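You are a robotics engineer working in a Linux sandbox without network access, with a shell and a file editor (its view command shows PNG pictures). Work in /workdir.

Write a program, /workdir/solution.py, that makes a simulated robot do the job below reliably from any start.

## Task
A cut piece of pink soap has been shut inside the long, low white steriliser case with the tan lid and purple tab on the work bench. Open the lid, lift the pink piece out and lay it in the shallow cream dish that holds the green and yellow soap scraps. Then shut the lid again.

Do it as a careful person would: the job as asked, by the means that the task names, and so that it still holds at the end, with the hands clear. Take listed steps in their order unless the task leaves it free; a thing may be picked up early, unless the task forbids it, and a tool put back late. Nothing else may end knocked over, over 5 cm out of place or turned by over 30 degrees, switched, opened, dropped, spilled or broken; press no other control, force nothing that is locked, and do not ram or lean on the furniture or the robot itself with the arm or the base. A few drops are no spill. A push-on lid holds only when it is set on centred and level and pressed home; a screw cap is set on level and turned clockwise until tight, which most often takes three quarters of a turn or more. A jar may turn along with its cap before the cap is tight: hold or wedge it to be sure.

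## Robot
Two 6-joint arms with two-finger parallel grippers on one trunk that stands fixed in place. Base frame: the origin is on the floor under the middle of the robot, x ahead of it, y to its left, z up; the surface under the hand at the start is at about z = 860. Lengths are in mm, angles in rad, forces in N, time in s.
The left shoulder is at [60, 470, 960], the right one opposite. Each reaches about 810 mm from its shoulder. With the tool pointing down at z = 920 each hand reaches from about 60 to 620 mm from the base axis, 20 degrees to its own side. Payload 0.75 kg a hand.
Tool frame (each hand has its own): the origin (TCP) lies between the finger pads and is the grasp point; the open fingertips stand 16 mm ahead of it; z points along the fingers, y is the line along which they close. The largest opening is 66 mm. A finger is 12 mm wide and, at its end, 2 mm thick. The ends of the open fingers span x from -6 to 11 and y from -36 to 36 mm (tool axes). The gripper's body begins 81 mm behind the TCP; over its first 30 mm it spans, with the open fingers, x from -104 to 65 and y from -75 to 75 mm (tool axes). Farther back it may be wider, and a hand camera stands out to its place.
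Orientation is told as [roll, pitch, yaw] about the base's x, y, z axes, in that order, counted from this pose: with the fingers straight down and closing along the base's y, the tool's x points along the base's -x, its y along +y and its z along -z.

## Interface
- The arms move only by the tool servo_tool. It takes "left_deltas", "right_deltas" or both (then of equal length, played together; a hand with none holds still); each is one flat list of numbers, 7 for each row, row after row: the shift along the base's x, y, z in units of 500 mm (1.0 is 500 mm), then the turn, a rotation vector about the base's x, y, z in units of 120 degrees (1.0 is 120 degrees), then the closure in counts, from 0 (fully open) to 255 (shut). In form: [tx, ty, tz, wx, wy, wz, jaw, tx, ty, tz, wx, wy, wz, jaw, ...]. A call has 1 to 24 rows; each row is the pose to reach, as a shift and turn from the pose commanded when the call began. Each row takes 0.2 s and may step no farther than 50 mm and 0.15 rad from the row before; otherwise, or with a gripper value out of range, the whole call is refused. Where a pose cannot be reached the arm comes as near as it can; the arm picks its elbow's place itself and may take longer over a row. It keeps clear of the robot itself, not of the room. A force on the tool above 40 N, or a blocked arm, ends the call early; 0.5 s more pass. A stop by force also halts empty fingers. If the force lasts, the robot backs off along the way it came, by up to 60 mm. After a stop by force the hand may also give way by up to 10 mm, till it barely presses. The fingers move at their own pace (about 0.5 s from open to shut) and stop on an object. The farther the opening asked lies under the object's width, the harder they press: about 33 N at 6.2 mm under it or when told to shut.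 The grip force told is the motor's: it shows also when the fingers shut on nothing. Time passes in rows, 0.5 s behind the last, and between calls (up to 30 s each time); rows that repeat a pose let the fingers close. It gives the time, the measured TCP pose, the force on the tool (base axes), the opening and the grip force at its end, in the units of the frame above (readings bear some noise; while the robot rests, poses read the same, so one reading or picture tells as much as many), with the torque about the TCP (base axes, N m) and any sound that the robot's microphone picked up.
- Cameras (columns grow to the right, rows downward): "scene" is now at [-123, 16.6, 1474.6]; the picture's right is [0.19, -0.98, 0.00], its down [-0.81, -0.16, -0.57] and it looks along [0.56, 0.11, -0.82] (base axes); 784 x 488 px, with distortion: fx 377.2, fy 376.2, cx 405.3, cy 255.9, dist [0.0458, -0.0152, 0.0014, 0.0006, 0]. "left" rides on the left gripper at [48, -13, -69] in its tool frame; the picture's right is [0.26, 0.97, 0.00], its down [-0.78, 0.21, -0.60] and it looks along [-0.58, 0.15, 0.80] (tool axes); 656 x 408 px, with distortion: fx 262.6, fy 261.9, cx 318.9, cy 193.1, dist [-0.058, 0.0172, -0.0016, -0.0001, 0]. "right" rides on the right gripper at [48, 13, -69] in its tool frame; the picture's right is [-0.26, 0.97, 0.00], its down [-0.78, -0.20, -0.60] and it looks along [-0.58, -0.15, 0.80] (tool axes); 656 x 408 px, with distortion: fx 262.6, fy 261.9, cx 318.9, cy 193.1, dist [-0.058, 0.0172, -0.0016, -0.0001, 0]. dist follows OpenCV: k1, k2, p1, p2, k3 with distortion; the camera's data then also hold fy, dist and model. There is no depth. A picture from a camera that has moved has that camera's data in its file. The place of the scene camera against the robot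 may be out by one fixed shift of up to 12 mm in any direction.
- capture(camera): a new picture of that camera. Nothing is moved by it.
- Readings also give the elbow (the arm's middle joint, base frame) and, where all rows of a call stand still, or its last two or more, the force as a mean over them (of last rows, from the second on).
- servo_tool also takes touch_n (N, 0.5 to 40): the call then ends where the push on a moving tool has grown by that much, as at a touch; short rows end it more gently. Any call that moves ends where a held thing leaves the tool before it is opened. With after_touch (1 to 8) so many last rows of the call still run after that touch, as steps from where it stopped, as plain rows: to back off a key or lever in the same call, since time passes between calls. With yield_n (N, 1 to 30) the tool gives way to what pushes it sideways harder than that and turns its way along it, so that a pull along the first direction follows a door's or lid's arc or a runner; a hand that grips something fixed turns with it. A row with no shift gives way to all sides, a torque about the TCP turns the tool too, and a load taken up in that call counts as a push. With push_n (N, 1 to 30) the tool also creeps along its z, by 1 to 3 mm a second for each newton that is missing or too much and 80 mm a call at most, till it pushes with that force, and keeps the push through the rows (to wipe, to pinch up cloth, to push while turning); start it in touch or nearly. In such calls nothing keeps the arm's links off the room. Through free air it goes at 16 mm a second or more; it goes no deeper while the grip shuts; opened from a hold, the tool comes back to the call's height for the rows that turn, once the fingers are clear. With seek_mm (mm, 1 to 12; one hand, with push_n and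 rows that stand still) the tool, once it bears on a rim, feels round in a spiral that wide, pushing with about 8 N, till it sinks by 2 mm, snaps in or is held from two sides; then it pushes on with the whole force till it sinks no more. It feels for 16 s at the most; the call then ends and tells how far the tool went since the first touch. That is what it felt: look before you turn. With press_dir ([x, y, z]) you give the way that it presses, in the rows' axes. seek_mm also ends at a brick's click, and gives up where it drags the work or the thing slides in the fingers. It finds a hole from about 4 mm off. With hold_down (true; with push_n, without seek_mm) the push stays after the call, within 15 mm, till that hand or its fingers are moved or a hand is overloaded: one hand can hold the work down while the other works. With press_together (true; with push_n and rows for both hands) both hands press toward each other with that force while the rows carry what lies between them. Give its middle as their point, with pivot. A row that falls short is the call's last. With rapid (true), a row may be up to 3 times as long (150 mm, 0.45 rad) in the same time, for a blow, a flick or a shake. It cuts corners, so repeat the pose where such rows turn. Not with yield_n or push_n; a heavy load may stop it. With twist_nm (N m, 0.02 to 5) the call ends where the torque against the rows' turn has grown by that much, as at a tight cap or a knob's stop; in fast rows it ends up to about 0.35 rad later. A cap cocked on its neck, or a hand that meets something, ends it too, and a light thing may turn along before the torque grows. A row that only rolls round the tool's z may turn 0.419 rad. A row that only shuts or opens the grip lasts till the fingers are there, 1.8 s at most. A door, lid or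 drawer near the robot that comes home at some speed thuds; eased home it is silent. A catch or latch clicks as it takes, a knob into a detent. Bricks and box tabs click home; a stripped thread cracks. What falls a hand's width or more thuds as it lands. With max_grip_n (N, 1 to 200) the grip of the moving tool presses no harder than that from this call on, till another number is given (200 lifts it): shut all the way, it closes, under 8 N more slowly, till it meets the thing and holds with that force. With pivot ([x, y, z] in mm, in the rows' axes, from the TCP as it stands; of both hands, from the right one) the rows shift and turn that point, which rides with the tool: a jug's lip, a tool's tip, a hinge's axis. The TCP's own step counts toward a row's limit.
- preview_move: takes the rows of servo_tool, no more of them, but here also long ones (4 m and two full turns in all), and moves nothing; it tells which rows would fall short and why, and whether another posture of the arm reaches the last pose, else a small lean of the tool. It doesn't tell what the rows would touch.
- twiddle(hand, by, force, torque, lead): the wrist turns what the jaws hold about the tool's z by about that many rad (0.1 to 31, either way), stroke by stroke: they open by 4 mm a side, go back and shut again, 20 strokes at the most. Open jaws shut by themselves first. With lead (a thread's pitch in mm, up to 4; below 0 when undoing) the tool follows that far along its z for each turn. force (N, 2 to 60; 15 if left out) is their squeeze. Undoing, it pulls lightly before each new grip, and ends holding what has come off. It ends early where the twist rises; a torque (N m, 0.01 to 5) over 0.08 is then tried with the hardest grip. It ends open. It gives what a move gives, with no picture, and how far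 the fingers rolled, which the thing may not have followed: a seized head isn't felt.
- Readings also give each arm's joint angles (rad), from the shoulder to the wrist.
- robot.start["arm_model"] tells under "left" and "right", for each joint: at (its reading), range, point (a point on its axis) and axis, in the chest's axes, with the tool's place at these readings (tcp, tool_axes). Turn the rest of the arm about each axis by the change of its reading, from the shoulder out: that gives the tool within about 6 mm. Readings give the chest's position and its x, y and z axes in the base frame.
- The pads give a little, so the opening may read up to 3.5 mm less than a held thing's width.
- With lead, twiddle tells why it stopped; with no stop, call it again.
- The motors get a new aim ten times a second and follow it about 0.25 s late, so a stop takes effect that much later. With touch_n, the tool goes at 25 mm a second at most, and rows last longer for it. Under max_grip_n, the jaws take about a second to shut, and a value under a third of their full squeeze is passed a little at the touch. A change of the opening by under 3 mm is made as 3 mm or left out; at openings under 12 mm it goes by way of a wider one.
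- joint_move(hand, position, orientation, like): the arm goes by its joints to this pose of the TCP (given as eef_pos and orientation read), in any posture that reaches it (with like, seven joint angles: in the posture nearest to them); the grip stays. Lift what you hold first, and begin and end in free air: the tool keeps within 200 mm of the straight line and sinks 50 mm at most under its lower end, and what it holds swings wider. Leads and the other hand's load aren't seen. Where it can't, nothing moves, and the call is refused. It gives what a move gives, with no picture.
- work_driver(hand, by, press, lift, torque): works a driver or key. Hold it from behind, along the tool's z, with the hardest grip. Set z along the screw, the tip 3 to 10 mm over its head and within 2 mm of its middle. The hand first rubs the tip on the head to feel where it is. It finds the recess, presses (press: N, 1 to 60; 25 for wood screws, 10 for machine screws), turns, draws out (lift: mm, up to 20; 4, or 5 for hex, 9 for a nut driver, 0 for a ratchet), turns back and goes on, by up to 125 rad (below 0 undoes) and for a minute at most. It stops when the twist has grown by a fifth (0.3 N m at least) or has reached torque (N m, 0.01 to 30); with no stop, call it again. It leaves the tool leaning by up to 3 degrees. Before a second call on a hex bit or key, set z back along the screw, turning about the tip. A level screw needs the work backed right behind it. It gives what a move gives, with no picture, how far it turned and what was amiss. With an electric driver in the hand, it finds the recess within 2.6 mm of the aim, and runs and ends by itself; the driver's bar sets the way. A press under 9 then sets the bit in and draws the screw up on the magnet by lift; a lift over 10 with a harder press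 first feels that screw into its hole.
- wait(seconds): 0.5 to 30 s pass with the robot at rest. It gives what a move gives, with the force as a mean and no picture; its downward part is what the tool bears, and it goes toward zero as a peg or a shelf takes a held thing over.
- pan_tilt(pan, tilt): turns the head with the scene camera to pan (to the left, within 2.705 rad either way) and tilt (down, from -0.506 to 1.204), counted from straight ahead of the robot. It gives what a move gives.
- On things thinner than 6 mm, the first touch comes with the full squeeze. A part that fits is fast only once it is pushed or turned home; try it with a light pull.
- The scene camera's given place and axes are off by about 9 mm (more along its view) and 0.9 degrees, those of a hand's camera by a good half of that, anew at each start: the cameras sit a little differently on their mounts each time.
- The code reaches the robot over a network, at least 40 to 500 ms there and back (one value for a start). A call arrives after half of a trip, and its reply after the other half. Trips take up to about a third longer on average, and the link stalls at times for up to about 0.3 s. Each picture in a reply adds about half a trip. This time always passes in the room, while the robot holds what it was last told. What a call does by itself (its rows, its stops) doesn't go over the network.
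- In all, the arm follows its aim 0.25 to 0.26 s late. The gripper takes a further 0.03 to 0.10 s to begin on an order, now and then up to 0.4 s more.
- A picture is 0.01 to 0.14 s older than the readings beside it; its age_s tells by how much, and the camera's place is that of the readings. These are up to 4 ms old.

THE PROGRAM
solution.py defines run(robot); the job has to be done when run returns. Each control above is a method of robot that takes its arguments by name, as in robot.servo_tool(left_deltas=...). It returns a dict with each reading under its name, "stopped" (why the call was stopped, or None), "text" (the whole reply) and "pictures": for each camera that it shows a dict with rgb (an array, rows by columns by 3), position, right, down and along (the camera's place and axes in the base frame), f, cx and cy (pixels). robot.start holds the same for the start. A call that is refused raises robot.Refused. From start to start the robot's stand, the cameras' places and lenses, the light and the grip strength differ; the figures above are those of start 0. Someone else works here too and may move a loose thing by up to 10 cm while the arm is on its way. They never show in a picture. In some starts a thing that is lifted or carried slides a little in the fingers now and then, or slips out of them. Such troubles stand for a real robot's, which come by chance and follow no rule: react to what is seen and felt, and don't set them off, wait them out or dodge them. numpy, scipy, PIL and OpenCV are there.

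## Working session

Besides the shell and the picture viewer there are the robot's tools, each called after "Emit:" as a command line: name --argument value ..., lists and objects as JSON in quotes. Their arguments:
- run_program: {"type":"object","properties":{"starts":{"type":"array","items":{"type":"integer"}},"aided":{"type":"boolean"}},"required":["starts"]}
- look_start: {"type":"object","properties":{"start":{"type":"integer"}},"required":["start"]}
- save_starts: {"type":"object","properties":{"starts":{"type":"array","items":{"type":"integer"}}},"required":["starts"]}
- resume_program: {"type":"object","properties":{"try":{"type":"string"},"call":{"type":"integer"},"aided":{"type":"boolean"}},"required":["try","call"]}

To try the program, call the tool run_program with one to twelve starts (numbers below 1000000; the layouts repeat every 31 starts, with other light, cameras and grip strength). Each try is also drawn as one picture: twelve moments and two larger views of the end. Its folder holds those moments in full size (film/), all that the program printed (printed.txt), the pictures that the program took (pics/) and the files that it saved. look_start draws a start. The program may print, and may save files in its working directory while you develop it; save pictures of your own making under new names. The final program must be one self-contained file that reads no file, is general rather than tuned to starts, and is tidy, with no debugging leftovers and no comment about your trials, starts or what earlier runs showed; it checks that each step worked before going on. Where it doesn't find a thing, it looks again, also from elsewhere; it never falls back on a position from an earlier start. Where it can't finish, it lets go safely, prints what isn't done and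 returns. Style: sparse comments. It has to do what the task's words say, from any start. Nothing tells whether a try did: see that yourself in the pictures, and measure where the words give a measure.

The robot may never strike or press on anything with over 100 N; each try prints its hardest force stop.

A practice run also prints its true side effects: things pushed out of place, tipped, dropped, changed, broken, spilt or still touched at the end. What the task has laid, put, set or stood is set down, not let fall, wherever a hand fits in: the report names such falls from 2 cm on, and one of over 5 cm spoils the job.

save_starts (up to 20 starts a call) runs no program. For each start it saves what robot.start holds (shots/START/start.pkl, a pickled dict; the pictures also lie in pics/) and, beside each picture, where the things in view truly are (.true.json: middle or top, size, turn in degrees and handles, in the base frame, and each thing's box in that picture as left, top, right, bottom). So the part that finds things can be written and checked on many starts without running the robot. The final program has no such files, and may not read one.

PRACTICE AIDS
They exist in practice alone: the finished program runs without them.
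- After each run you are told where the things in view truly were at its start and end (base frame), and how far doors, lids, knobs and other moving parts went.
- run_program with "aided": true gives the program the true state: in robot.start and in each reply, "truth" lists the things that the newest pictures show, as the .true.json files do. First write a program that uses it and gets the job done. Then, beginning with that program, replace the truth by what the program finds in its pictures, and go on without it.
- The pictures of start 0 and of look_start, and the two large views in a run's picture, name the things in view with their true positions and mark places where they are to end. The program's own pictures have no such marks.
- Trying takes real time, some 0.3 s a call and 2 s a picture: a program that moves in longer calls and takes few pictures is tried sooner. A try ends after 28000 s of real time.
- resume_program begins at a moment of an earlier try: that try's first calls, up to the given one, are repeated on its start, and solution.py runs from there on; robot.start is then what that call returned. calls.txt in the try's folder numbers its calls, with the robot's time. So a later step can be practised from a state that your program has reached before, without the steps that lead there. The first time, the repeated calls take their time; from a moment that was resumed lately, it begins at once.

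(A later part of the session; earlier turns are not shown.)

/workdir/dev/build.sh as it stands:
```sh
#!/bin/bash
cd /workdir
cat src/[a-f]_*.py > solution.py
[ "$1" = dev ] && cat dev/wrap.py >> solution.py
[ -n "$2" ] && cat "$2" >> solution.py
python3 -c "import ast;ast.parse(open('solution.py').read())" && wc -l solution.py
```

Emit:
run_program --starts '[40,41,42,343,2444,7745,18046,52347,90148,314159,660050,987651]'

```text
start 40: the program ran to its end; ended at 177 s after 90 calls; force stops 0; side effects: none; picture: runs/029_start40/film.png
truly, at the start (base frame, mm): uv steriliser lid middle [430.0, 100.0, 939.0], turned to -0.0 degrees (shut 0.0, open 105.0); soap scrap dish middle [370.0, -170.0, 867.0], turned 90.0 degrees; uv steriliser start button middle [357.0, 25.0, 934.0], slid to -0.0 (shut 0.0, open 3.0); uv steriliser box middle [416.0, 100.0, 897.0], turned -90.0 degrees; spent battery box middle [550.0, -440.0, 882.0], turned -94.0 degrees; uv steriliser box cord middle [530.0, 75.0, 877.0]; soap scrap middle [367.0, -220.0, 868.0], turned -85.0 degrees; soap scrap middle [370.0, -170.0, 868.0], turned -93.0 degrees; battery middle [540.0, -255.0, 867.0], turned 95.0 degrees; reading glasses middle [550.0, 300.0, 868.0], turned 98.0 degrees
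truly, at the end (base frame, mm): uv steriliser lid middle [428.0, 99.0, 939.0], turned to -0.0 degrees (shut 0.0, open 105.0); soap scrap middle [373.0, -124.0, 868.0], turned 90.0 degrees; soap scrap dish middle [370.0, -170.0, 867.0], turned 90.0 degrees; soap scrap middle [367.0, -220.0, 868.0], turned -85.0 degrees; spent battery box middle [550.0, -440.0, 882.0], turned -94.0 degrees; soap scrap middle [370.0, -170.0, 868.0], turned -93.0 degrees; nine-volt battery middle [550.0, 460.0, 868.0], turned -100.0 degrees; reading glasses middle [550.0, 300.0, 868.0], turned 98.0 degrees; battery middle [540.0, -255.0, 867.0], turned 95.0 degrees; smoke detector test button middle [559.0, 609.0, 896.0], slid to -0.0 (shut 0.0, open 3.0); uv steriliser box middle [415.0, 99.0, 897.0], turned -90.0 degrees; smoke detector middle [588.0, 604.0, 878.0], turned -100.0 degrees; smoke detector battery flap middle [608.0, 600.0, 899.0], turned to -0.0 degrees (shut 0.0, open 110.0); ultrasonic cleaner start button middle [675.0, 302.0, 980.0], slid to -0.0 (shut 0.0, open 3.0); uv steriliser start button middle [356.0, 24.0, 934.0], slid to -0.0 (shut 0.0, open 3.0); bench inner right top drawer middle [425.0, -390.0, 706.0], slid to 0.0 (shut 0.0, open 347.0)
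truly, parts that move: uv steriliser lid turns from 0 (shut) to 105 (open) degrees: -0 at the start, -0 to 83.3 on the way, -0 at the end; uv steriliser start button slides from 0 (shut) to 3 (open) mm: -0 at the start, -0 to -0 on the way, -0 at the end; smoke detector test button slides from 0 (shut) to 3 (open) mm: -0 at the start, -0 to -0 on the way, -0 at the end; smoke detector battery flap turns from 0 (shut) to 110 (open) degrees: -0 at the start, -0 to -0 on the way, -0 at the end; ultrasonic cleaner start button slides from 0 (shut) to 3 (open) mm: -0 at the start, -0 to -0 on the way, -0 at the end; bench inner right top drawer slides from 0 (shut) to 347 (open) mm: 0 at the start, 0 to 0 on the way, 0 at the end; bench inner left top drawer slides from 0 (shut) to 347 (open) mm: 0 at the start, 0 to 0 on the way, 0 at the end; battery test button slides from 0 (shut) to 3 (open) mm: -0 at the start, -0 to -0 on the way, -0 at the end

start 41: the program ran to its end; ended at 183 s after 91 calls; force stops 0; side effects: none; picture: runs/029_start41/film.png
truly, at the start (base frame, mm): uv steriliser lid middle [430.0, 50.0, 939.0], turned to -0.0 degrees (shut 0.0, open 105.0); soap scrap dish middle [370.0, -220.0, 867.0], turned 90.0 degrees; uv steriliser start button middle [357.0, -25.0, 934.0], slid to -0.0 (shut 0.0, open 3.0); uv steriliser box middle [416.0, 50.0, 897.0], turned -90.0 degrees; soap scrap middle [370.0, -220.0, 868.0], turned -93.0 degrees; soap scrap middle [367.0, -270.0, 868.0], turned -85.0 degrees; uv steriliser box cord middle [530.0, 25.0, 877.0]; rechargeable battery middle [570.0, -105.0, 870.0], turned -174.0 degrees; rechargeable battery middle [570.0, -150.0, 870.0], turned -177.0 degrees; battery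 tray middle [570.0, -150.0, 868.0], turned -90.0 degrees; rechargeable battery middle [570.0, -195.0, 870.0], turned -180.0 degrees; reading glasses middle [550.0, 250.0, 868.0], turned 98.0 degrees; battery middle [540.0, -305.0, 867.0], turned 95.0 degrees
truly, at the end (base frame, mm): uv steriliser lid middle [428.0, 49.0, 939.0], turned to -0.0 degrees (shut 0.0, open 105.0); soap scrap middle [380.0, -175.0, 868.0], turned 89.0 degrees; soap scrap dish middle [371.0, -220.0, 867.0], turned 90.0 degrees; soap scrap middle [368.0, -270.0, 868.0], turned -85.0 degrees; soap scrap middle [371.0, -220.0, 868.0], turned -93.0 degrees; spent battery box middle [550.0, -490.0, 882.0], turned -94.0 degrees; nine-volt battery middle [550.0, 410.0, 868.0], turned -100.0 degrees; battery middle [540.0, -305.0, 867.0], turned 95.0 degrees; smoke detector test button middle [559.0, 559.0, 896.0], slid to -0.0 (shut 0.0, open 3.0); reading glasses middle [550.0, 250.0, 868.0], turned 98.0 degrees; smoke detector middle [588.0, 554.0, 878.0], turned -100.0 degrees; smoke detector battery flap middle [608.0, 550.0, 899.0], turned to -0.0 degrees (shut 0.0, open 110.0); bench inner right top drawer middle [425.0, -440.0, 706.0], slid to 0.0 (shut 0.0, open 347.0); uv steriliser start button middle [355.0, -25.0, 934.0], slid to -0.0 (shut 0.0, open 3.0); rechargeable battery middle [570.0, -195.0, 870.0], turned -180.0 degrees
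truly, parts that move: uv steriliser lid turns from 0 (shut) to 105 (open) degrees: -0 at the start, -0 to 78.4 on the way, -0 at the end; uv steriliser start button slides from 0 (shut) to 3 (open) mm: -0 at the start, -0 to -0 on the way, -0 at the end; smoke detector test button slides from 0 (shut) to 3 (open) mm: -0 at the start, -0 to -0 on the way, -0 at the end; smoke detector battery flap turns from 0 (shut) to 110 (open) degrees: -0 at the start, -0 to -0 on the way, -0 at the end; bench inner right top drawer slides from 0 (shut) to 347 (open) mm: 0 at the start, 0 to 0 on the way, 0 at the end; bench far left top drawer slides from 0 (shut) to 347 (open) mm: 0 at the start, 0 to 0 on the way, 0 at the end; bench inner left top drawer slides from 0 (shut) to 347 (open) mm: 0 at the start, 0 to 0 on the way, 0 at the end; ultrasonic cleaner start button slides from 0 (shut) to 3 (open) mm: -0 at the start, -0 to -0 on the way, -0 at the end

start 42: the program ran to its end; ended at 175 s after 89 calls; force stops 0; side effects: none; picture: runs/029_start42/film.png
truly, at the start (base frame, mm): uv steriliser lid middle [480.0, 100.0, 939.0], turned to -0.0 degrees (shut 0.0, open 105.0); soap scrap dish middle [420.0, -170.0, 867.0], turned 90.0 degrees; uv steriliser start button middle [407.0, 25.0, 934.0], slid to -0.0 (shut 0.0, open 3.0); uv steriliser box middle [466.0, 100.0, 897.0], turned -90.0 degrees; soap scrap middle [420.0, -170.0, 868.0], turned -93.0 degrees; soap scrap middle [417.0, -220.0, 868.0], turned -85.0 degrees; uv steriliser box cord middle [580.0, 75.0, 877.0]; reading glasses middle [600.0, 300.0, 868.0], turned 98.0 degrees; rechargeable battery middle [620.0, -100.0, 870.0], turned -177.0 degrees; rechargeable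 battery middle [620.0, -55.0, 870.0], turned -174.0 degrees; battery tray middle [620.0, -100.0, 868.0], turned -90.0 degrees; rechargeable battery middle [620.0, -145.0, 870.0], turned -180.0 degrees
truly, at the end (base frame, mm): uv steriliser lid middle [479.0, 100.0, 939.0], turned to -0.0 degrees (shut 0.0, open 105.0); soap scrap middle [424.0, -126.0, 868.0], turned 90.0 degrees; soap scrap dish middle [420.0, -170.0, 867.0], turned 90.0 degrees; soap scrap middle [417.0, -220.0, 868.0], turned -85.0 degrees; soap scrap middle [420.0, -170.0, 868.0], turned -93.0 degrees; spent battery box middle [600.0, -440.0, 882.0], turned -94.0 degrees; nine-volt battery middle [600.0, 460.0, 868.0], turned -100.0 degrees; reading glasses middle [600.0, 300.0, 868.0], turned 98.0 degrees; uv steriliser box middle [466.0, 100.0, 897.0], turned -90.0 degrees; battery middle [590.0, -255.0, 867.0], turned 95.0 degrees; smoke detector test button middle [609.0, 609.0, 896.0], slid to -0.0 (shut 0.0, open 3.0)
truly, parts that move: uv steriliser lid turns from 0 (shut) to 105 (open) degrees: -0 at the start, -0 to 80.8 on the way, -0 at the end; uv steriliser start button slides from 0 (shut) to 3 (open) mm: -0 at the start, -0 to -0 on the way, -0 at the end; smoke detector test button slides from 0 (shut) to 3 (open) mm: -0 at the start, -0 to -0 on the way, -0 at the end; bench inner left top drawer slides from 0 (shut) to 347 (open) mm: 0 at the start, 0 to 0 on the way, 0 at the end; ultrasonic cleaner start button slides from 0 (shut) to 3 (open) mm: -0 at the start, -0 to -0 on the way, -0 at the end; bench inner right top drawer slides from 0 (shut) to 347 (open) mm: 0 at the start, 0 to 0 on the way, 0 at the end; battery test button slides from 0 (shut) to 3 (open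) mm: -0 at the start, -0 to -0 on the way, -0 at the end; bench inner left second drawer slides from 0 (shut) to 347 (open) mm: 0 at the start, 0 to 0 on the way, 0 at the end

start 343: the program ran to its end; ended at 189 s after 89 calls; force stops 1, the hardest at 40 N; side effects: none; picture: runs/029_start343/film.png
truly, at the start (base frame, mm): uv steriliser lid middle [480.0, 100.0, 939.0], turned to -0.0 degrees (shut 0.0, open 105.0); soap scrap dish middle [420.0, -170.0, 867.0], turned 90.0 degrees; uv steriliser start button middle [407.0, 25.0, 934.0], slid to -0.0 (shut 0.0, open 3.0); uv steriliser box middle [466.0, 100.0, 897.0], turned -90.0 degrees; soap scrap middle [420.0, -170.0, 868.0], turned -93.0 degrees; soap scrap middle [417.0, -220.0, 868.0], turned -85.0 degrees; uv steriliser box cord middle [580.0, 75.0, 877.0]; rechargeable battery middle [620.0, -100.0, 870.0], turned -177.0 degrees; rechargeable battery middle [620.0, -145.0, 870.0], turned -180.0 degrees; rechargeable battery middle [620.0, -55.0, 870.0], turned -174.0 degrees
truly, at the end (base frame, mm): uv steriliser lid middle [479.0, 100.0, 939.0], turned to -0.0 degrees (shut 0.0, open 105.0); soap scrap middle [424.0, -122.0, 868.0], turned 90.0 degrees; soap scrap dish middle [420.0, -170.0, 867.0], turned 90.0 degrees; soap scrap middle [417.0, -220.0, 868.0], turned -85.0 degrees; soap scrap middle [420.0, -170.0, 868.0], turned -93.0 degrees; spent battery box middle [600.0, -440.0, 882.0], turned -94.0 degrees; nine-volt battery middle [600.0, 460.0, 868.0], turned -100.0 degrees; reading glasses middle [600.0, 300.0, 868.0], turned 98.0 degrees; uv steriliser box middle [465.0, 100.0, 897.0], turned -90.0 degrees; battery middle [590.0, -255.0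, 867.0], turned 95.0 degrees; smoke detector test button middle [609.0, 609.0, 896.0], slid to -0.0 (shut 0.0, open 3.0)
truly, parts that move: uv steriliser lid turns from 0 (shut) to 105 (open) degrees: -0 at the start, -0 to 81.7 on the way, -0 at the end; uv steriliser start button slides from 0 (shut) to 3 (open) mm: -0 at the start, -0 to -0 on the way, -0 at the end; smoke detector test button slides from 0 (shut) to 3 (open) mm: -0 at the start, -0 to -0 on the way, -0 at the end; bench inner left top drawer slides from 0 (shut) to 347 (open) mm: 0 at the start, 0 to 0 on the way, 0 at the end; ultrasonic cleaner start button slides from 0 (shut) to 3 (open) mm: -0 at the start, -0 to -0 on the way, -0 at the end; bench inner right top drawer slides from 0 (shut) to 347 (open) mm: 0 at the start, 0 to 0 on the way, 0 at the end; battery test button slides from 0 (shut) to 3 (open) mm: -0 at the start, -0 to -0 on the way, -0 at the end; bench inner left second drawer slides from 0 (shut) to 347 (open) mm: 0 at the start, 0 to 0 on the way, 0 at the end

start 2444: the program ran to its end; ended at 178 s after 91 calls; force stops 0; side effects: none; picture: runs/029_start2444/film.png
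truly, at the start (base frame, mm): uv steriliser lid middle [480.0, 100.0, 939.0], turned to -0.0 degrees (shut 0.0, open 105.0); soap scrap dish middle [420.0, -170.0, 867.0], turned 90.0 degrees; uv steriliser start button middle [407.0, 25.0, 934.0], slid to -0.0 (shut 0.0, open 3.0); uv steriliser box middle [466.0, 100.0, 897.0], turned -90.0 degrees; soap scrap middle [420.0, -170.0, 868.0], turned -93.0 degrees; soap scrap middle [417.0, -220.0, 868.0], turned -85.0 degrees; uv steriliser box cord middle [580.0, 75.0, 877.0]; reading glasses middle [600.0, 300.0, 868.0], turned 98.0 degrees
truly, at the end (base frame, mm): uv steriliser lid middle [479.0, 100.0, 939.0], turned to -0.0 degrees (shut 0.0, open 105.0); soap scrap middle [422.0, -122.0, 868.0], turned 90.0 degrees; soap scrap dish middle [420.0, -170.0, 867.0], turned 90.0 degrees; soap scrap middle [418.0, -220.0, 868.0], turned -85.0 degrees; soap scrap middle [420.0, -170.0, 868.0], turned -93.0 degrees; nine-volt battery middle [600.0, 460.0, 868.0], turned -100.0 degrees; spent battery box middle [600.0, -440.0, 882.0], turned -94.0 degrees; reading glasses middle [600.0, 300.0, 868.0], turned 98.0 degrees; uv steriliser box middle [466.0, 100.0, 897.0], turned -90.0 degrees; smoke detector test button middle [609.0, 609.0, 896.0], slid to -0.0 (shut 0.0, open 3.0); battery middle [590.0, -255.0, 867.0], turned 95.0 degrees
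truly, parts that move: uv steriliser lid turns from 0 (shut) to 105 (open) degrees: -0 at the start, -0 to 80.8 on the way, -0 at the end; uv steriliser start button slides from 0 (shut) to 3 (open) mm: -0 at the start, -0 to -0 on the way, -0 at the end; smoke detector test button slides from 0 (shut) to 3 (open) mm: -0 at the start, -0 to -0 on the way, -0 at the end; bench inner left top drawer slides from 0 (shut) to 347 (open) mm: 0 at the start, 0 to 0 on the way, 0 at the end; ultrasonic cleaner start button slides from 0 (shut) to 3 (open) mm: -0 at the start, -0 to -0 on the way, -0 at the end; bench inner right top drawer slides from 0 (shut) to 347 (open) mm: 0 at the start, 0 to 0 on the way, 0 at the end; battery test button slides from 0 (shut) to 3 (open) mm: -0 at the start, -0 to -0 on the way, -0 at the end; bench inner left second drawer slides from 0 (shut) to 347 (open) mm: 0 at the start, 0 to 0 on the way, 0 at the end

start 7745: the program ran to its end; ended at 188 s after 93 calls; force stops 1, the hardest at 40 N; side effects: none; picture: runs/029_start7745/film.png
truly, at the start (base frame, mm): uv steriliser lid middle [480.0, 100.0, 939.0], turned to -0.0 degrees (shut 0.0, open 105.0); soap scrap dish middle [420.0, -170.0, 867.0], turned 90.0 degrees; uv steriliser start button middle [407.0, 25.0, 934.0], slid to -0.0 (shut 0.0, open 3.0); uv steriliser box middle [466.0, 100.0, 897.0], turned -90.0 degrees; soap scrap middle [420.0, -170.0, 868.0], turned -93.0 degrees; soap scrap middle [417.0, -220.0, 868.0], turned -85.0 degrees; uv steriliser box cord middle [580.0, 75.0, 877.0]
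truly, at the end (base frame, mm): uv steriliser lid middle [480.0, 99.0, 939.0], turned to -0.0 degrees (shut 0.0, open 105.0); soap scrap middle [421.0, -122.0, 868.0], turned 90.0 degrees; soap scrap dish middle [420.0, -170.0, 867.0], turned 90.0 degrees; soap scrap middle [417.0, -220.0, 868.0], turned -85.0 degrees; soap scrap middle [420.0, -170.0, 868.0], turned -93.0 degrees; nine-volt battery middle [600.0, 460.0, 868.0], turned -100.0 degrees; spent battery box middle [600.0, -440.0, 882.0], turned -94.0 degrees; reading glasses middle [600.0, 300.0, 868.0], turned 98.0 degrees; uv steriliser box middle [467.0, 99.0, 897.0], turned -91.0 degrees; smoke detector test button middle [609.0, 609.0, 896.0], slid to -0.0 (shut 0.0, open 3.0); battery middle [590.0, -255.0, 867.0], turned 95.0 degrees
truly, parts that move: uv steriliser lid turns from 0 (shut) to 105 (open) degrees: -0 at the start, -0 to 80.3 on the way, -0 at the end; uv steriliser start button slides from 0 (shut) to 3 (open) mm: -0 at the start, -0 to -0 on the way, -0 at the end; smoke detector test button slides from 0 (shut) to 3 (open) mm: -0 at the start, -0 to -0 on the way, -0 at the end; ultrasonic cleaner start button slides from 0 (shut) to 3 (open) mm: -0 at the start, -0 to -0 on the way, -0 at the end; bench inner left top drawer slides from 0 (shut) to 347 (open) mm: 0 at the start, 0 to 0 on the way, 0 at the end; bench inner right top drawer slides from 0 (shut) to 347 (open) mm: 0 at the start, 0 to 0 on the way, 0 at the end; battery test button slides from 0 (shut) to 3 (open) mm: -0 at the start, -0 to -0 on the way, -0 at the end; bench inner left second drawer slides from 0 (shut) to 347 (open) mm: 0 at the start, 0 to 0 on the way, 0 at the end

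start 18046: the program ran to its end; ended at 199 s after 89 calls; force stops 0; side effects: none; picture: runs/029_start18046/film.png
truly, at the start (base frame, mm): uv steriliser lid middle [430.0, 50.0, 939.0], turned to -0.0 degrees (shut 0.0, open 105.0); soap scrap dish middle [370.0, -220.0, 867.0], turned 90.0 degrees; uv steriliser start button middle [357.0, -25.0, 934.0], slid to -0.0 (shut 0.0, open 3.0); uv steriliser box middle [416.0, 50.0, 897.0], turned -90.0 degrees; soap scrap middle [370.0, -220.0, 868.0], turned -93.0 degrees; soap scrap middle [367.0, -270.0, 868.0], turned -85.0 degrees; uv steriliser box cord middle [530.0, 25.0, 877.0]; rechargeable battery middle [570.0, -150.0, 870.0], turned -177.0 degrees; rechargeable battery middle [570.0, -105.0, 870.0], turned -174.0 degrees; battery tray middle [570.0, -150.0, 868.0], turned -90.0 degrees; rechargeable battery middle [570.0, -195.0, 870.0], turned -180.0 degrees; reading glasses middle [550.0, 250.0, 868.0], turned 98.0 degrees; battery middle [540.0, -305.0, 867.0], turned 95.0 degrees; link bracelet middle [610.0, 115.0, 865.0], turned 90.0 degrees
truly, at the end (base frame, mm): uv steriliser lid middle [428.0, 50.0, 939.0], turned to -0.0 degrees (shut 0.0, open 105.0); soap scrap middle [371.0, -173.0, 868.0], turned 90.0 degrees; soap scrap dish middle [370.0, -220.0, 867.0], turned 90.0 degrees; soap scrap middle [368.0, -269.0, 868.0], turned -85.0 degrees; soap scrap middle [370.0, -220.0, 868.0], turned -93.0 degrees; nine-volt battery middle [550.0, 410.0, 868.0], turned -100.0 degrees; spent battery box middle [550.0, -490.0, 882.0], turned -94.0 degrees; battery middle [540.0, -305.0, 867.0], turned 95.0 degrees; smoke detector test button middle [559.0,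 559.0, 896.0], slid to -0.0 (shut 0.0, open 3.0); reading glasses middle [550.0, 250.0, 868.0], turned 98.0 degrees; smoke detector middle [588.0, 554.0, 878.0], turned -100.0 degrees; smoke detector battery flap middle [607.0, 551.0, 899.0], turned to -0.0 degrees (shut 0.0, open 110.0); bench inner right top drawer middle [425.0, -440.0, 706.0], slid to 0.0 (shut 0.0, open 347.0); uv steriliser start button middle [354.0, -24.0, 934.0], slid to -0.0 (shut 0.0, open 3.0); rechargeable battery middle [570.0, -195.0, 870.0], turned -180.0 degrees
truly, parts that move: uv steriliser lid turns from 0 (shut) to 105 (open) degrees: -0 at the start, -0 to 79.2 on the way, -0 at the end; uv steriliser start button slides from 0 (shut) to 3 (open) mm: -0 at the start, -0 to -0 on the way, -0 at the end; smoke detector test button slides from 0 (shut) to 3 (open) mm: -0 at the start, -0 to -0 on the way, -0 at the end; smoke detector battery flap turns from 0 (shut) to 110 (open) degrees: -0 at the start, -0 to -0 on the way, -0 at the end; bench inner right top drawer slides from 0 (shut) to 347 (open) mm: 0 at the start, 0 to 0 on the way, 0 at the end; bench far left top drawer slides from 0 (shut) to 347 (open) mm: 0 at the start, 0 to 0 on the way, 0 at the end; ultrasonic cleaner start button slides from 0 (shut) to 3 (open) mm: -0 at the start, -0 to -0 on the way, -0 at the end; bench inner left top drawer slides from 0 (shut) to 347 (open) mm: 0 at the start, 0 to 0 on the way, 0 at the end

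start 52347: the program ran to its end; ended at 186 s after 89 calls; force stops 0; side effects: none; picture: runs/029_start52347/film.png
truly, at the start (base frame, mm): uv steriliser lid middle [430.0, 50.0, 939.0], turned to -0.0 degrees (shut 0.0, open 105.0); soap scrap dish middle [370.0, -220.0, 867.0], turned 90.0 degrees; uv steriliser start button middle [357.0, -25.0, 934.0], slid to -0.0 (shut 0.0, open 3.0); uv steriliser box middle [416.0, 50.0, 897.0], turned -90.0 degrees; soap scrap middle [370.0, -220.0, 868.0], turned -93.0 degrees; soap scrap middle [367.0, -270.0, 868.0], turned -85.0 degrees; uv steriliser box cord middle [530.0, 25.0, 877.0]; rechargeable battery middle [570.0, -105.0, 870.0], turned -174.0 degrees; rechargeable battery middle [570.0, -150.0, 870.0], turned -177.0 degrees; reading glasses middle [550.0, 250.0, 868.0], turned 98.0 degrees; battery tray middle [570.0, -150.0, 868.0], turned -90.0 degrees; rechargeable battery middle [570.0, -195.0, 870.0], turned -180.0 degrees; battery middle [540.0, -305.0, 867.0], turned 95.0 degrees; link bracelet middle [610.0, 115.0, 865.0], turned 90.0 degrees
truly, at the end (base frame, mm): uv steriliser lid middle [430.0, 50.0, 939.0], turned to -0.0 degrees (shut 0.0, open 105.0); soap scrap middle [370.0, -172.0, 868.0], turned 90.0 degrees; soap scrap dish middle [370.0, -220.0, 867.0], turned 90.0 degrees; soap scrap middle [367.0, -270.0, 868.0], turned -85.0 degrees; soap scrap middle [370.0, -220.0, 868.0], turned -93.0 degrees; nine-volt battery middle [550.0, 410.0, 868.0], turned -100.0 degrees; spent battery box middle [550.0, -490.0, 882.0], turned -94.0 degrees; smoke detector test button middle [559.0, 559.0, 896.0], slid to -0.0 (shut 0.0, open 3.0); battery middle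 [540.0, -305.0, 867.0], turned 95.0 degrees; reading glasses middle [550.0, 250.0, 868.0], turned 98.0 degrees; smoke detector middle [588.0, 554.0, 878.0], turned -100.0 degrees; smoke detector battery flap middle [608.0, 550.0, 899.0], turned to -0.0 degrees (shut 0.0, open 110.0); bench inner right top drawer middle [425.0, -440.0, 706.0], slid to 0.0 (shut 0.0, open 347.0); uv steriliser start button middle [357.0, -25.0, 934.0], slid to -0.0 (shut 0.0, open 3.0); rechargeable battery middle [570.0, -195.0, 870.0], turned -180.0 degrees; ultrasonic cleaner start button middle [675.0, 252.0, 980.0], slid to -0.0 (shut 0.0, open 3.0)
truly, parts that move: uv steriliser lid turns from 0 (shut) to 105 (open) degrees: -0 at the start, -0 to 81.6 on the way, -0 at the end; uv steriliser start button slides from 0 (shut) to 3 (open) mm: -0 at the start, -0 to -0 on the way, -0 at the end; smoke detector test button slides from 0 (shut) to 3 (open) mm: -0 at the start, -0 to -0 on the way, -0 at the end; smoke detector battery flap turns from 0 (shut) to 110 (open) degrees: -0 at the start, -0 to -0 on the way, -0 at the end; bench inner right top drawer slides from 0 (shut) to 347 (open) mm: 0 at the start, 0 to 0 on the way, 0 at the end; bench far left top drawer slides from 0 (shut) to 347 (open) mm: 0 at the start, 0 to 0 on the way, 0 at the end; ultrasonic cleaner start button slides from 0 (shut) to 3 (open) mm: -0 at the start, -0 to -0 on the way, -0 at the end; bench inner left top drawer slides from 0 (shut) to 347 (open) mm: 0 at the start, 0 to 0 on the way, 0 at the end

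start 90148: the program ran to its end; ended at 198 s after 89 calls; force stops 0; side effects: none; picture: runs/029_start90148/film.png
truly, at the start (base frame, mm): uv steriliser lid middle [430.0, 100.0, 939.0], turned to -0.0 degrees (shut 0.0, open 105.0); soap scrap dish middle [370.0, -170.0, 867.0], turned 90.0 degrees; uv steriliser start button middle [357.0, 25.0, 934.0], slid to -0.0 (shut 0.0, open 3.0); uv steriliser box middle [416.0, 100.0, 897.0], turned -90.0 degrees; spent battery box middle [550.0, -440.0, 882.0], turned -94.0 degrees; uv steriliser box cord middle [530.0, 75.0, 877.0]; soap scrap middle [367.0, -220.0, 868.0], turned -85.0 degrees; reading glasses middle [550.0, 300.0, 868.0], turned 98.0 degrees; soap scrap middle [370.0, -170.0, 868.0], turned -93.0 degrees; link bracelet middle [610.0, 165.0, 865.0], turned 90.0 degrees; ultrasonic cleaner start button middle [675.0, 302.0, 980.0], slid to -0.0 (shut 0.0, open 3.0); battery middle [540.0, -255.0, 867.0], turned 95.0 degrees; furred tap aerator middle [625.0, 230.0, 866.0], turned 90.0 degrees
truly, at the end (base frame, mm): uv steriliser lid middle [430.0, 100.0, 939.0], turned to -0.0 degrees (shut 0.0, open 105.0); soap scrap middle [373.0, -124.0, 868.0], turned 89.0 degrees; soap scrap dish middle [370.0, -170.0, 867.0], turned 90.0 degrees; soap scrap middle [367.0, -220.0, 868.0], turned -85.0 degrees; spent battery box middle [550.0, -440.0, 882.0], turned -94.0 degrees; soap scrap middle [370.0, -170.0, 868.0], turned -93.0 degrees; nine-volt battery middle [550.0, 460.0, 868.0], turned -100.0 degrees; reading glasses middle [550.0, 300.0, 868.0], turned 98.0 degrees; battery middle [540.0, -255.0, 867.0], turned 95.0 degrees; smoke detector test button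 middle [559.0, 609.0, 896.0], slid to -0.0 (shut 0.0, open 3.0); uv steriliser box middle [416.0, 100.0, 897.0], turned -90.0 degrees; smoke detector middle [588.0, 604.0, 878.0], turned -100.0 degrees; smoke detector battery flap middle [608.0, 600.0, 899.0], turned to -0.0 degrees (shut 0.0, open 110.0); ultrasonic cleaner start button middle [675.0, 302.0, 980.0], slid to -0.0 (shut 0.0, open 3.0); bench inner right top drawer middle [425.0, -390.0, 706.0], slid to 0.0 (shut 0.0, open 347.0); uv steriliser start button middle [357.0, 25.0, 934.0], slid to -0.0 (shut 0.0, open 3.0)
truly, parts that move: uv steriliser lid turns from 0 (shut) to 105 (open) degrees: -0 at the start, -0 to 84.7 on the way, -0 at the end; uv steriliser start button slides from 0 (shut) to 3 (open) mm: -0 at the start, -0 to -0 on the way, -0 at the end; ultrasonic cleaner start button slides from 0 (shut) to 3 (open) mm: -0 at the start, -0 to -0 on the way, -0 at the end; smoke detector test button slides from 0 (shut) to 3 (open) mm: -0 at the start, -0 to -0 on the way, -0 at the end; smoke detector battery flap turns from 0 (shut) to 110 (open) degrees: -0 at the start, -0 to -0 on the way, -0 at the end; bench inner right top drawer slides from 0 (shut) to 347 (open) mm: 0 at the start, 0 to 0 on the way, 0 at the end; bench inner left top drawer slides from 0 (shut) to 347 (open) mm: 0 at the start, 0 to 0 on the way, 0 at the end; bench inner left second drawer slides from 0 (shut) to 347 (open) mm: 0 at the start, 0 to 0 on the way, 0 at the end

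start 314159: the program ran to its end; ended at 201 s after 89 calls; force stops 0; side effects: none; picture: runs/029_start314159/film.png
truly, at the start (base frame, mm): uv steriliser lid middle [480.0, 100.0, 939.0], turned to -0.0 degrees (shut 0.0, open 105.0); soap scrap dish middle [420.0, -170.0, 867.0], turned 90.0 degrees; uv steriliser start button middle [407.0, 25.0, 934.0], slid to -0.0 (shut 0.0, open 3.0); uv steriliser box middle [466.0, 100.0, 897.0], turned -90.0 degrees; soap scrap middle [420.0, -170.0, 868.0], turned -93.0 degrees; soap scrap middle [417.0, -220.0, 868.0], turned -85.0 degrees; uv steriliser box cord middle [580.0, 75.0, 877.0]; rechargeable battery middle [620.0, -100.0, 870.0], turned -177.0 degrees; rechargeable battery middle [620.0, -55.0, 870.0], turned -174.0 degrees; rechargeable battery middle [620.0, -145.0, 870.0], turned -180.0 degrees
truly, at the end (base frame, mm): uv steriliser lid middle [478.0, 100.0, 939.0], turned to -0.0 degrees (shut 0.0, open 105.0); soap scrap middle [428.0, -123.0, 868.0], turned 89.0 degrees; soap scrap dish middle [421.0, -169.0, 867.0], turned 90.0 degrees; soap scrap middle [419.0, -219.0, 868.0], turned -85.0 degrees; soap scrap middle [421.0, -169.0, 868.0], turned -93.0 degrees; spent battery box middle [600.0, -440.0, 882.0], turned -94.0 degrees; nine-volt battery middle [600.0, 460.0, 868.0], turned -100.0 degrees; uv steriliser box middle [465.0, 100.0, 897.0], turned -89.0 degrees; reading glasses middle [600.0, 300.0, 868.0], turned 98.0 degrees; battery middle [590.0, -255.0, 867.0], turned 95.0 degrees; smoke detector test button middle [609.0, 609.0, 896.0], slid to -0.0 (shut 0.0, open 3.0)
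truly, parts that move: uv steriliser lid turns from 0 (shut) to 105 (open) degrees: -0 at the start, -0 to 79.8 on the way, -0 at the end; uv steriliser start button slides from 0 (shut) to 3 (open) mm: -0 at the start, -0 to -0 on the way, -0 at the end; smoke detector test button slides from 0 (shut) to 3 (open) mm: -0 at the start, -0 to -0 on the way, -0 at the end; bench inner left top drawer slides from 0 (shut) to 347 (open) mm: 0 at the start, 0 to 0 on the way, 0 at the end; ultrasonic cleaner start button slides from 0 (shut) to 3 (open) mm: -0 at the start, -0 to -0 on the way, -0 at the end; bench inner right top drawer slides from 0 (shut) to 347 (open) mm: 0 at the start, 0 to 0 on the way, 0 at the end; battery test button slides from 0 (shut) to 3 (open) mm: -0 at the start, -0 to -0 on the way, -0 at the end; bench inner left second drawer slides from 0 (shut) to 347 (open) mm: 0 at the start, 0 to 0 on the way, 0 at the end

start 660050: the program ran to its end; ended at 202 s after 90 calls; force stops 0; side effects: none; picture: runs/029_start660050/film.png
truly, at the start (base frame, mm): uv steriliser lid middle [480.0, 100.0, 939.0], turned to -0.0 degrees (shut 0.0, open 105.0); soap scrap dish middle [420.0, -170.0, 867.0], turned 90.0 degrees; uv steriliser start button middle [407.0, 25.0, 934.0], slid to -0.0 (shut 0.0, open 3.0); uv steriliser box middle [466.0, 100.0, 897.0], turned -90.0 degrees; soap scrap middle [420.0, -170.0, 868.0], turned -93.0 degrees; soap scrap middle [417.0, -220.0, 868.0], turned -85.0 degrees; uv steriliser box cord middle [580.0, 75.0, 877.0]; reading glasses middle [600.0, 300.0, 868.0], turned 98.0 degrees
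truly, at the end (base frame, mm): uv steriliser lid middle [479.0, 101.0, 939.0], turned to -0.0 degrees (shut 0.0, open 105.0); soap scrap middle [422.0, -123.0, 868.0], turned 90.0 degrees; soap scrap dish middle [420.0, -170.0, 867.0], turned 90.0 degrees; soap scrap middle [417.0, -220.0, 868.0], turned -85.0 degrees; soap scrap middle [420.0, -170.0, 868.0], turned -93.0 degrees; spent battery box middle [600.0, -440.0, 882.0], turned -94.0 degrees; nine-volt battery middle [600.0, 460.0, 868.0], turned -100.0 degrees; reading glasses middle [600.0, 300.0, 868.0], turned 98.0 degrees; uv steriliser box middle [465.0, 101.0, 897.0], turned -90.0 degrees; battery middle [590.0, -255.0, 867.0], turned 95.0 degrees; smoke detector test button middle [609.0, 609.0, 896.0], slid to -0.0 (shut 0.0, open 3.0)
truly, parts that move: uv steriliser lid turns from 0 (shut) to 105 (open) degrees: -0 at the start, -0 to 80.9 on the way, -0 at the end; uv steriliser start button slides from 0 (shut) to 3 (open) mm: -0 at the start, -0 to -0 on the way, -0 at the end; smoke detector test button slides from 0 (shut) to 3 (open) mm: -0 at the start, -0 to -0 on the way, -0 at the end; bench inner left top drawer slides from 0 (shut) to 347 (open) mm: 0 at the start, 0 to 0 on the way, 0 at the end; ultrasonic cleaner start button slides from 0 (shut) to 3 (open) mm: -0 at the start, -0 to -0 on the way, -0 at the end; bench inner left second drawer slides from 0 (shut) to 347 (open) mm: 0 at the start, 0 to 0 on the way, 0 at the end; bench inner right top drawer slides from 0 (shut) to 347 (open) mm: 0 at the start, 0 to 0 on the way, 0 at the end; battery test button slides from 0 (shut) to 3 (open) mm: -0 at the start, -0 to -0 on the way, -0 at the end

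start 987651: the program ran to its end; ended at 179 s after 90 calls; force stops 0; side effects: none; picture: runs/029_start987651/film.png
truly, at the start (base frame, mm): uv steriliser lid middle [480.0, 100.0, 939.0], turned to -0.0 degrees (shut 0.0, open 105.0); soap scrap dish middle [420.0, -170.0, 867.0], turned 90.0 degrees; uv steriliser start button middle [407.0, 25.0, 934.0], slid to -0.0 (shut 0.0, open 3.0); uv steriliser box middle [466.0, 100.0, 897.0], turned -90.0 degrees; soap scrap middle [417.0, -220.0, 868.0], turned -85.0 degrees; uv steriliser box cord middle [580.0, 75.0, 877.0]; spent battery box middle [600.0, -440.0, 882.0], turned -94.0 degrees; reading glasses middle [600.0, 300.0, 868.0], turned 98.0 degrees; soap scrap middle [420.0, -170.0, 868.0], turned -93.0 degrees
truly, at the end (base frame, mm): uv steriliser lid middle [480.0, 100.0, 939.0], turned to -0.0 degrees (shut 0.0, open 105.0); soap scrap middle [424.0, -124.0, 868.0], turned 89.0 degrees; soap scrap dish middle [421.0, -170.0, 867.0], turned 90.0 degrees; soap scrap middle [418.0, -220.0, 868.0], turned -85.0 degrees; soap scrap middle [421.0, -170.0, 868.0], turned -93.0 degrees; nine-volt battery middle [600.0, 460.0, 868.0], turned -100.0 degrees; spent battery box middle [600.0, -440.0, 882.0], turned -94.0 degrees; reading glasses middle [600.0, 300.0, 868.0], turned 98.0 degrees; uv steriliser box middle [466.0, 100.0, 897.0], turned -90.0 degrees; smoke detector test button middle [609.0, 609.0, 896.0], slid to -0.0 (shut 0.0, open 3.0); battery middle [590.0, -255.0, 867.0], turned 95.0 degrees
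truly, parts that move: uv steriliser lid turns from 0 (shut) to 105 (open) degrees: -0 at the start, -0 to 80.8 on the way, -0 at the end; uv steriliser start button slides from 0 (shut) to 3 (open) mm: -0 at the start, -0 to -0 on the way, -0 at the end; smoke detector test button slides from 0 (shut) to 3 (open) mm: -0 at the start, -0 to -0 on the way, -0 at the end; ultrasonic cleaner start button slides from 0 (shut) to 3 (open) mm: -0 at the start, -0 to -0 on the way, -0 at the end; bench inner left top drawer slides from 0 (shut) to 347 (open) mm: 0 at the start, 0 to 0 on the way, 0 at the end; bench inner left second drawer slides from 0 (shut) to 347 (open) mm: 0 at the start, 0 to 0 on the way, 0 at the end; bench inner right top drawer slides from 0 (shut) to 347 (open) mm: 0 at the start, 0 to 0 on the way, 0 at the end; battery test button slides from 0 (shut) to 3 (open) mm: -0 at the start, -0 to -0 on the way, -0 at the end
```

```bash
cd /workdir && md5sum solution.py; for s in 343 7745; do echo == $s; ls runs/029_start$s; grep -n -i -B2 -A2 -E "stop|force" runs/029_start$s/calls.txt | cut -c1-260 | head -14; done; cat runs/029_*/printed.txt | head; head -4 runs/029_start343/calls.txt | cut -c1-200
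```

```text
f2c1ed02e4ef58c12a79f3c5cb4e9ef4  solution.py
== 343
calls.txt
film
film.png
pics
printed.txt
solution.py
== 7745
calls.txt
film
film.png
pics
printed.txt
solution.py
1 5.2 s servo_tool
2 10.3 s servo_tool
3 10.6 s capture
4 14.5 s servo_tool
```

View /workdir/runs/029_start7745/film.png

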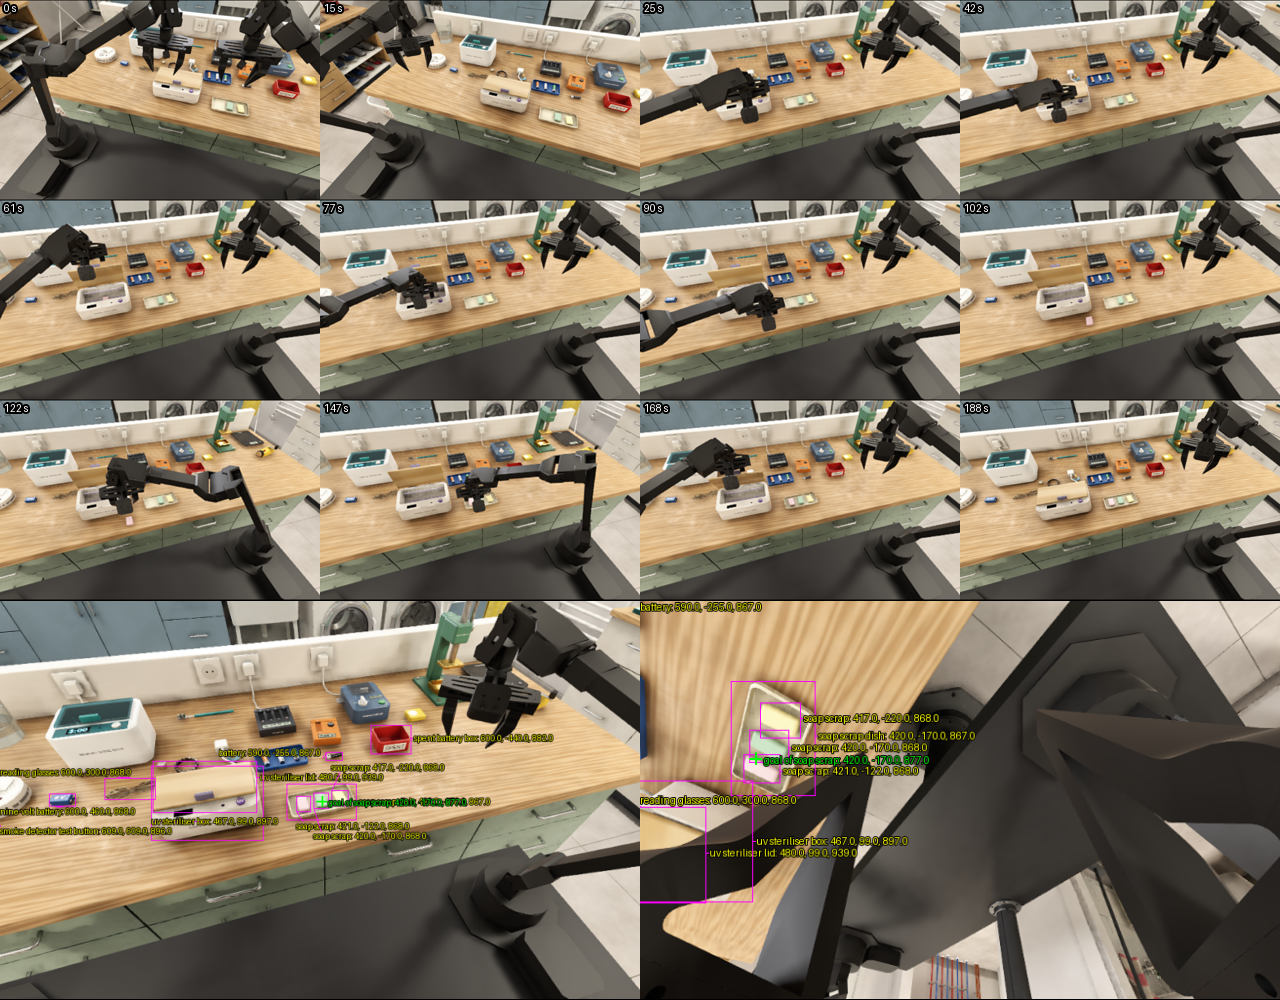

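```bash
cd /workdir && dev/build.sh dev
```

```text
1568 solution.py
```

Emit:
run_program --starts '[343,7745]' --aided true

```text
start 343: the program ran to its end; ended at 188 s after 88 calls; force stops 1, the hardest at 40 N; side effects: none; picture: runs/030_start343/film.png
truly, at the start (base frame, mm): uv steriliser lid middle [480.0, 100.0, 939.0], turned to -0.0 degrees (shut 0.0, open 105.0); soap scrap dish middle [420.0, -170.0, 867.0], turned 90.0 degrees; uv steriliser start button middle [407.0, 25.0, 934.0], slid to -0.0 (shut 0.0, open 3.0); uv steriliser box middle [466.0, 100.0, 897.0], turned -90.0 degrees; soap scrap middle [420.0, -170.0, 868.0], turned -93.0 degrees; soap scrap middle [417.0, -220.0, 868.0], turned -85.0 degrees; uv steriliser box cord middle [580.0, 75.0, 877.0]; rechargeable battery middle [620.0, -100.0, 870.0], turned -177.0 degrees; rechargeable battery middle [620.0, -145.0, 870.0], turned -180.0 degrees; rechargeable battery middle [620.0, -55.0, 870.0], turned -174.0 degrees
truly, at the end (base frame, mm): uv steriliser lid middle [479.0, 100.0, 939.0], turned to -0.0 degrees (shut 0.0, open 105.0); soap scrap middle [424.0, -124.0, 868.0], turned 90.0 degrees; soap scrap dish middle [420.0, -170.0, 867.0], turned 90.0 degrees; soap scrap middle [417.0, -220.0, 868.0], turned -85.0 degrees; soap scrap middle [420.0, -170.0, 868.0], turned -93.0 degrees; spent battery box middle [600.0, -440.0, 882.0], turned -94.0 degrees; nine-volt battery middle [600.0, 460.0, 868.0], turned -100.0 degrees; reading glasses middle [600.0, 300.0, 868.0], turned 98.0 degrees; uv steriliser box middle [466.0, 100.0, 897.0], turned -90.0 degrees; battery middle [590.0, -255.0, 867.0], turned 95.0 degrees; smoke detector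 test button middle [609.0, 609.0, 896.0], slid to -0.0 (shut 0.0, open 3.0)
truly, parts that move: uv steriliser lid turns from 0 (shut) to 105 (open) degrees: -0 at the start, -0 to 79.8 on the way, -0 at the end; uv steriliser start button slides from 0 (shut) to 3 (open) mm: -0 at the start, -0 to -0 on the way, -0 at the end; smoke detector test button slides from 0 (shut) to 3 (open) mm: -0 at the start, -0 to -0 on the way, -0 at the end; bench inner left top drawer slides from 0 (shut) to 347 (open) mm: 0 at the start, 0 to 0 on the way, 0 at the end; ultrasonic cleaner start button slides from 0 (shut) to 3 (open) mm: -0 at the start, -0 to -0 on the way, -0 at the end; bench inner right top drawer slides from 0 (shut) to 347 (open) mm: 0 at the start, 0 to 0 on the way, 0 at the end; battery test button slides from 0 (shut) to 3 (open) mm: -0 at the start, -0 to -0 on the way, -0 at the end; bench inner left second drawer slides from 0 (shut) to 347 (open) mm: 0 at the start, 0 to 0 on the way, 0 at the end

start 7745: the program ran to its end; ended at 200 s after 97 calls; force stops 1, the hardest at 40 N; side effects: none; picture: runs/030_start7745/film.png
truly, at the start (base frame, mm): uv steriliser lid middle [480.0, 100.0, 939.0], turned to -0.0 degrees (shut 0.0, open 105.0); soap scrap dish middle [420.0, -170.0, 867.0], turned 90.0 degrees; uv steriliser start button middle [407.0, 25.0, 934.0], slid to -0.0 (shut 0.0, open 3.0); uv steriliser box middle [466.0, 100.0, 897.0], turned -90.0 degrees; soap scrap middle [420.0, -170.0, 868.0], turned -93.0 degrees; soap scrap middle [417.0, -220.0, 868.0], turned -85.0 degrees; uv steriliser box cord middle [580.0, 75.0, 877.0]
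truly, at the end (base frame, mm): uv steriliser lid middle [480.0, 100.0, 939.0], turned to -0.0 degrees (shut 0.0, open 105.0); soap scrap middle [422.0, -123.0, 868.0], turned 90.0 degrees; soap scrap dish middle [420.0, -170.0, 867.0], turned 90.0 degrees; soap scrap middle [417.0, -220.0, 868.0], turned -85.0 degrees; soap scrap middle [420.0, -170.0, 868.0], turned -93.0 degrees; nine-volt battery middle [600.0, 460.0, 868.0], turned -100.0 degrees; spent battery box middle [600.0, -440.0, 882.0], turned -94.0 degrees; reading glasses middle [600.0, 300.0, 868.0], turned 98.0 degrees; uv steriliser box middle [466.0, 100.0, 897.0], turned -90.0 degrees; smoke detector test button middle [609.0, 609.0, 896.0], slid to -0.0 (shut 0.0, open 3.0); battery middle [590.0, -255.0, 867.0], turned 95.0 degrees
truly, parts that move: uv steriliser lid turns from 0 (shut) to 105 (open) degrees: -0 at the start, -0 to 80.8 on the way, -0 at the end; uv steriliser start button slides from 0 (shut) to 3 (open) mm: -0 at the start, -0 to -0 on the way, -0 at the end; smoke detector test button slides from 0 (shut) to 3 (open) mm: -0 at the start, -0 to -0 on the way, -0 at the end; ultrasonic cleaner start button slides from 0 (shut) to 3 (open) mm: -0 at the start, -0 to -0 on the way, -0 at the end; bench inner left top drawer slides from 0 (shut) to 347 (open) mm: 0 at the start, 0 to 0 on the way, 0 at the end; bench inner right top drawer slides from 0 (shut) to 347 (open) mm: 0 at the start, 0 to 0 on the way, 0 at the end; battery test button slides from 0 (shut) to 3 (open) mm: -0 at the start, -0 to -0 on the way, -0 at the end; bench inner left second drawer slides from 0 (shut) to 347 (open) mm: 0 at the start, 0 to 0 on the way, 0 at the end
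```

```bash
cd /workdir && dev/build.sh && md5sum solution.py dev/final_candidate_1.py; for r in $(ls -d runs/*_start343 runs/*_start7745); do [ -f $r/trace.txt ] && { echo == $r; grep -B4 -A3 "TEXT" $r/trace.txt | cut -c1-220 | head -24; }; done
```

```text
1491 solution.py
f2c1ed02e4ef58c12a79f3c5cb4e9ef4  solution.py
f2c1ed02e4ef58c12a79f3c5cb4e9ef4  dev/final_candidate_1.py
== runs/030_start343
[21 44.0]       move l 7 [ 440.8  100.9 1003.4] miss [-1.9 -0.1 -2.3] push [ 0.   0.  -0.5] q3 1.39
[22 47.0]       move l 8 [ 472.2  100.7 1036.9] miss [ 1.1 -0.   0.8] push [-0.1  0.9  0. ] q3 1.15
[23 49.6]       move l 8 [ 519.   100.4 1055.6] miss [1.  0.3 1.3] push [0. 0. 0.] q3 0.82
[24 51.8]       move l 6 [ 537.4  100.2 1056.8] miss [1.3 0.2 1.3] push [0. 0. 0.] q3 0.66
[26 54.8] TEXT stopped in row 4 (left hand): the force on the tool passed its limit at 40 N (the readings are from after the stop); the commanded pose is now the measured one ['stopped in row 4 (left hand): the force on 
[27 56.2]       move l 4 [ 525.3  100.3 1084.7] miss [3.3 1.3 4.8] push [ 0.  -0.2  0. ] q3 0.74
[27 56.2] swing_lid Case([467.5 101.  933.2] y-0.4 t0.0 lid 80.0)
[28 57.4]       move l 2 [ 502.4  100.8 1098.2] miss [-0.  -0.3 -0.8] push [ 0.  -0.5  0. ] q3 0.80
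== runs/030_start7745
[26 52.7]       move l 7 [ 427.3   97.8 1005.3] miss [-0.3  0.1 -1. ] push [ 0.   0.2 -0.4] q3 1.40
[27 55.6]       move l 8 [ 459.9   97.7 1040.8] miss [ 0.5  0.7 -1.1] push [ 0.   0.  -0.2] q3 1.18
[28 58.1]       move l 9 [ 508.8   97.4 1060.6] miss [ 0.7  0.9 -0.7] push [0. 0. 0.] q3 0.83
[29 60.0]       move l 6 [ 528.1   97.3 1061.9] miss [ 0.3  0.8 -0.8] push [0.  0.1 0. ] q3 0.68
[31 63.0] TEXT stopped in row 4 (left hand): the force on the tool passed its limit at 40 N (the readings are from after the stop); the commanded pose is now the measured one ['stopped in row 4 (left hand): the force on 
[32 64.5]       move l 5 [ 516.5   97.3 1090. ] miss [1.8 0.9 8.5] push [0. 0. 0.] q3 0.70
[32 64.5] swing_lid Case([457.9  97.5 934.4] y-0.3 t0.0 lid 81.0)
[33 65.6]       move l 2 [ 492.9   97.3 1099.4] miss [-0.5  1.1 -0.3] push [0. 0. 0.] q3 0.85
```

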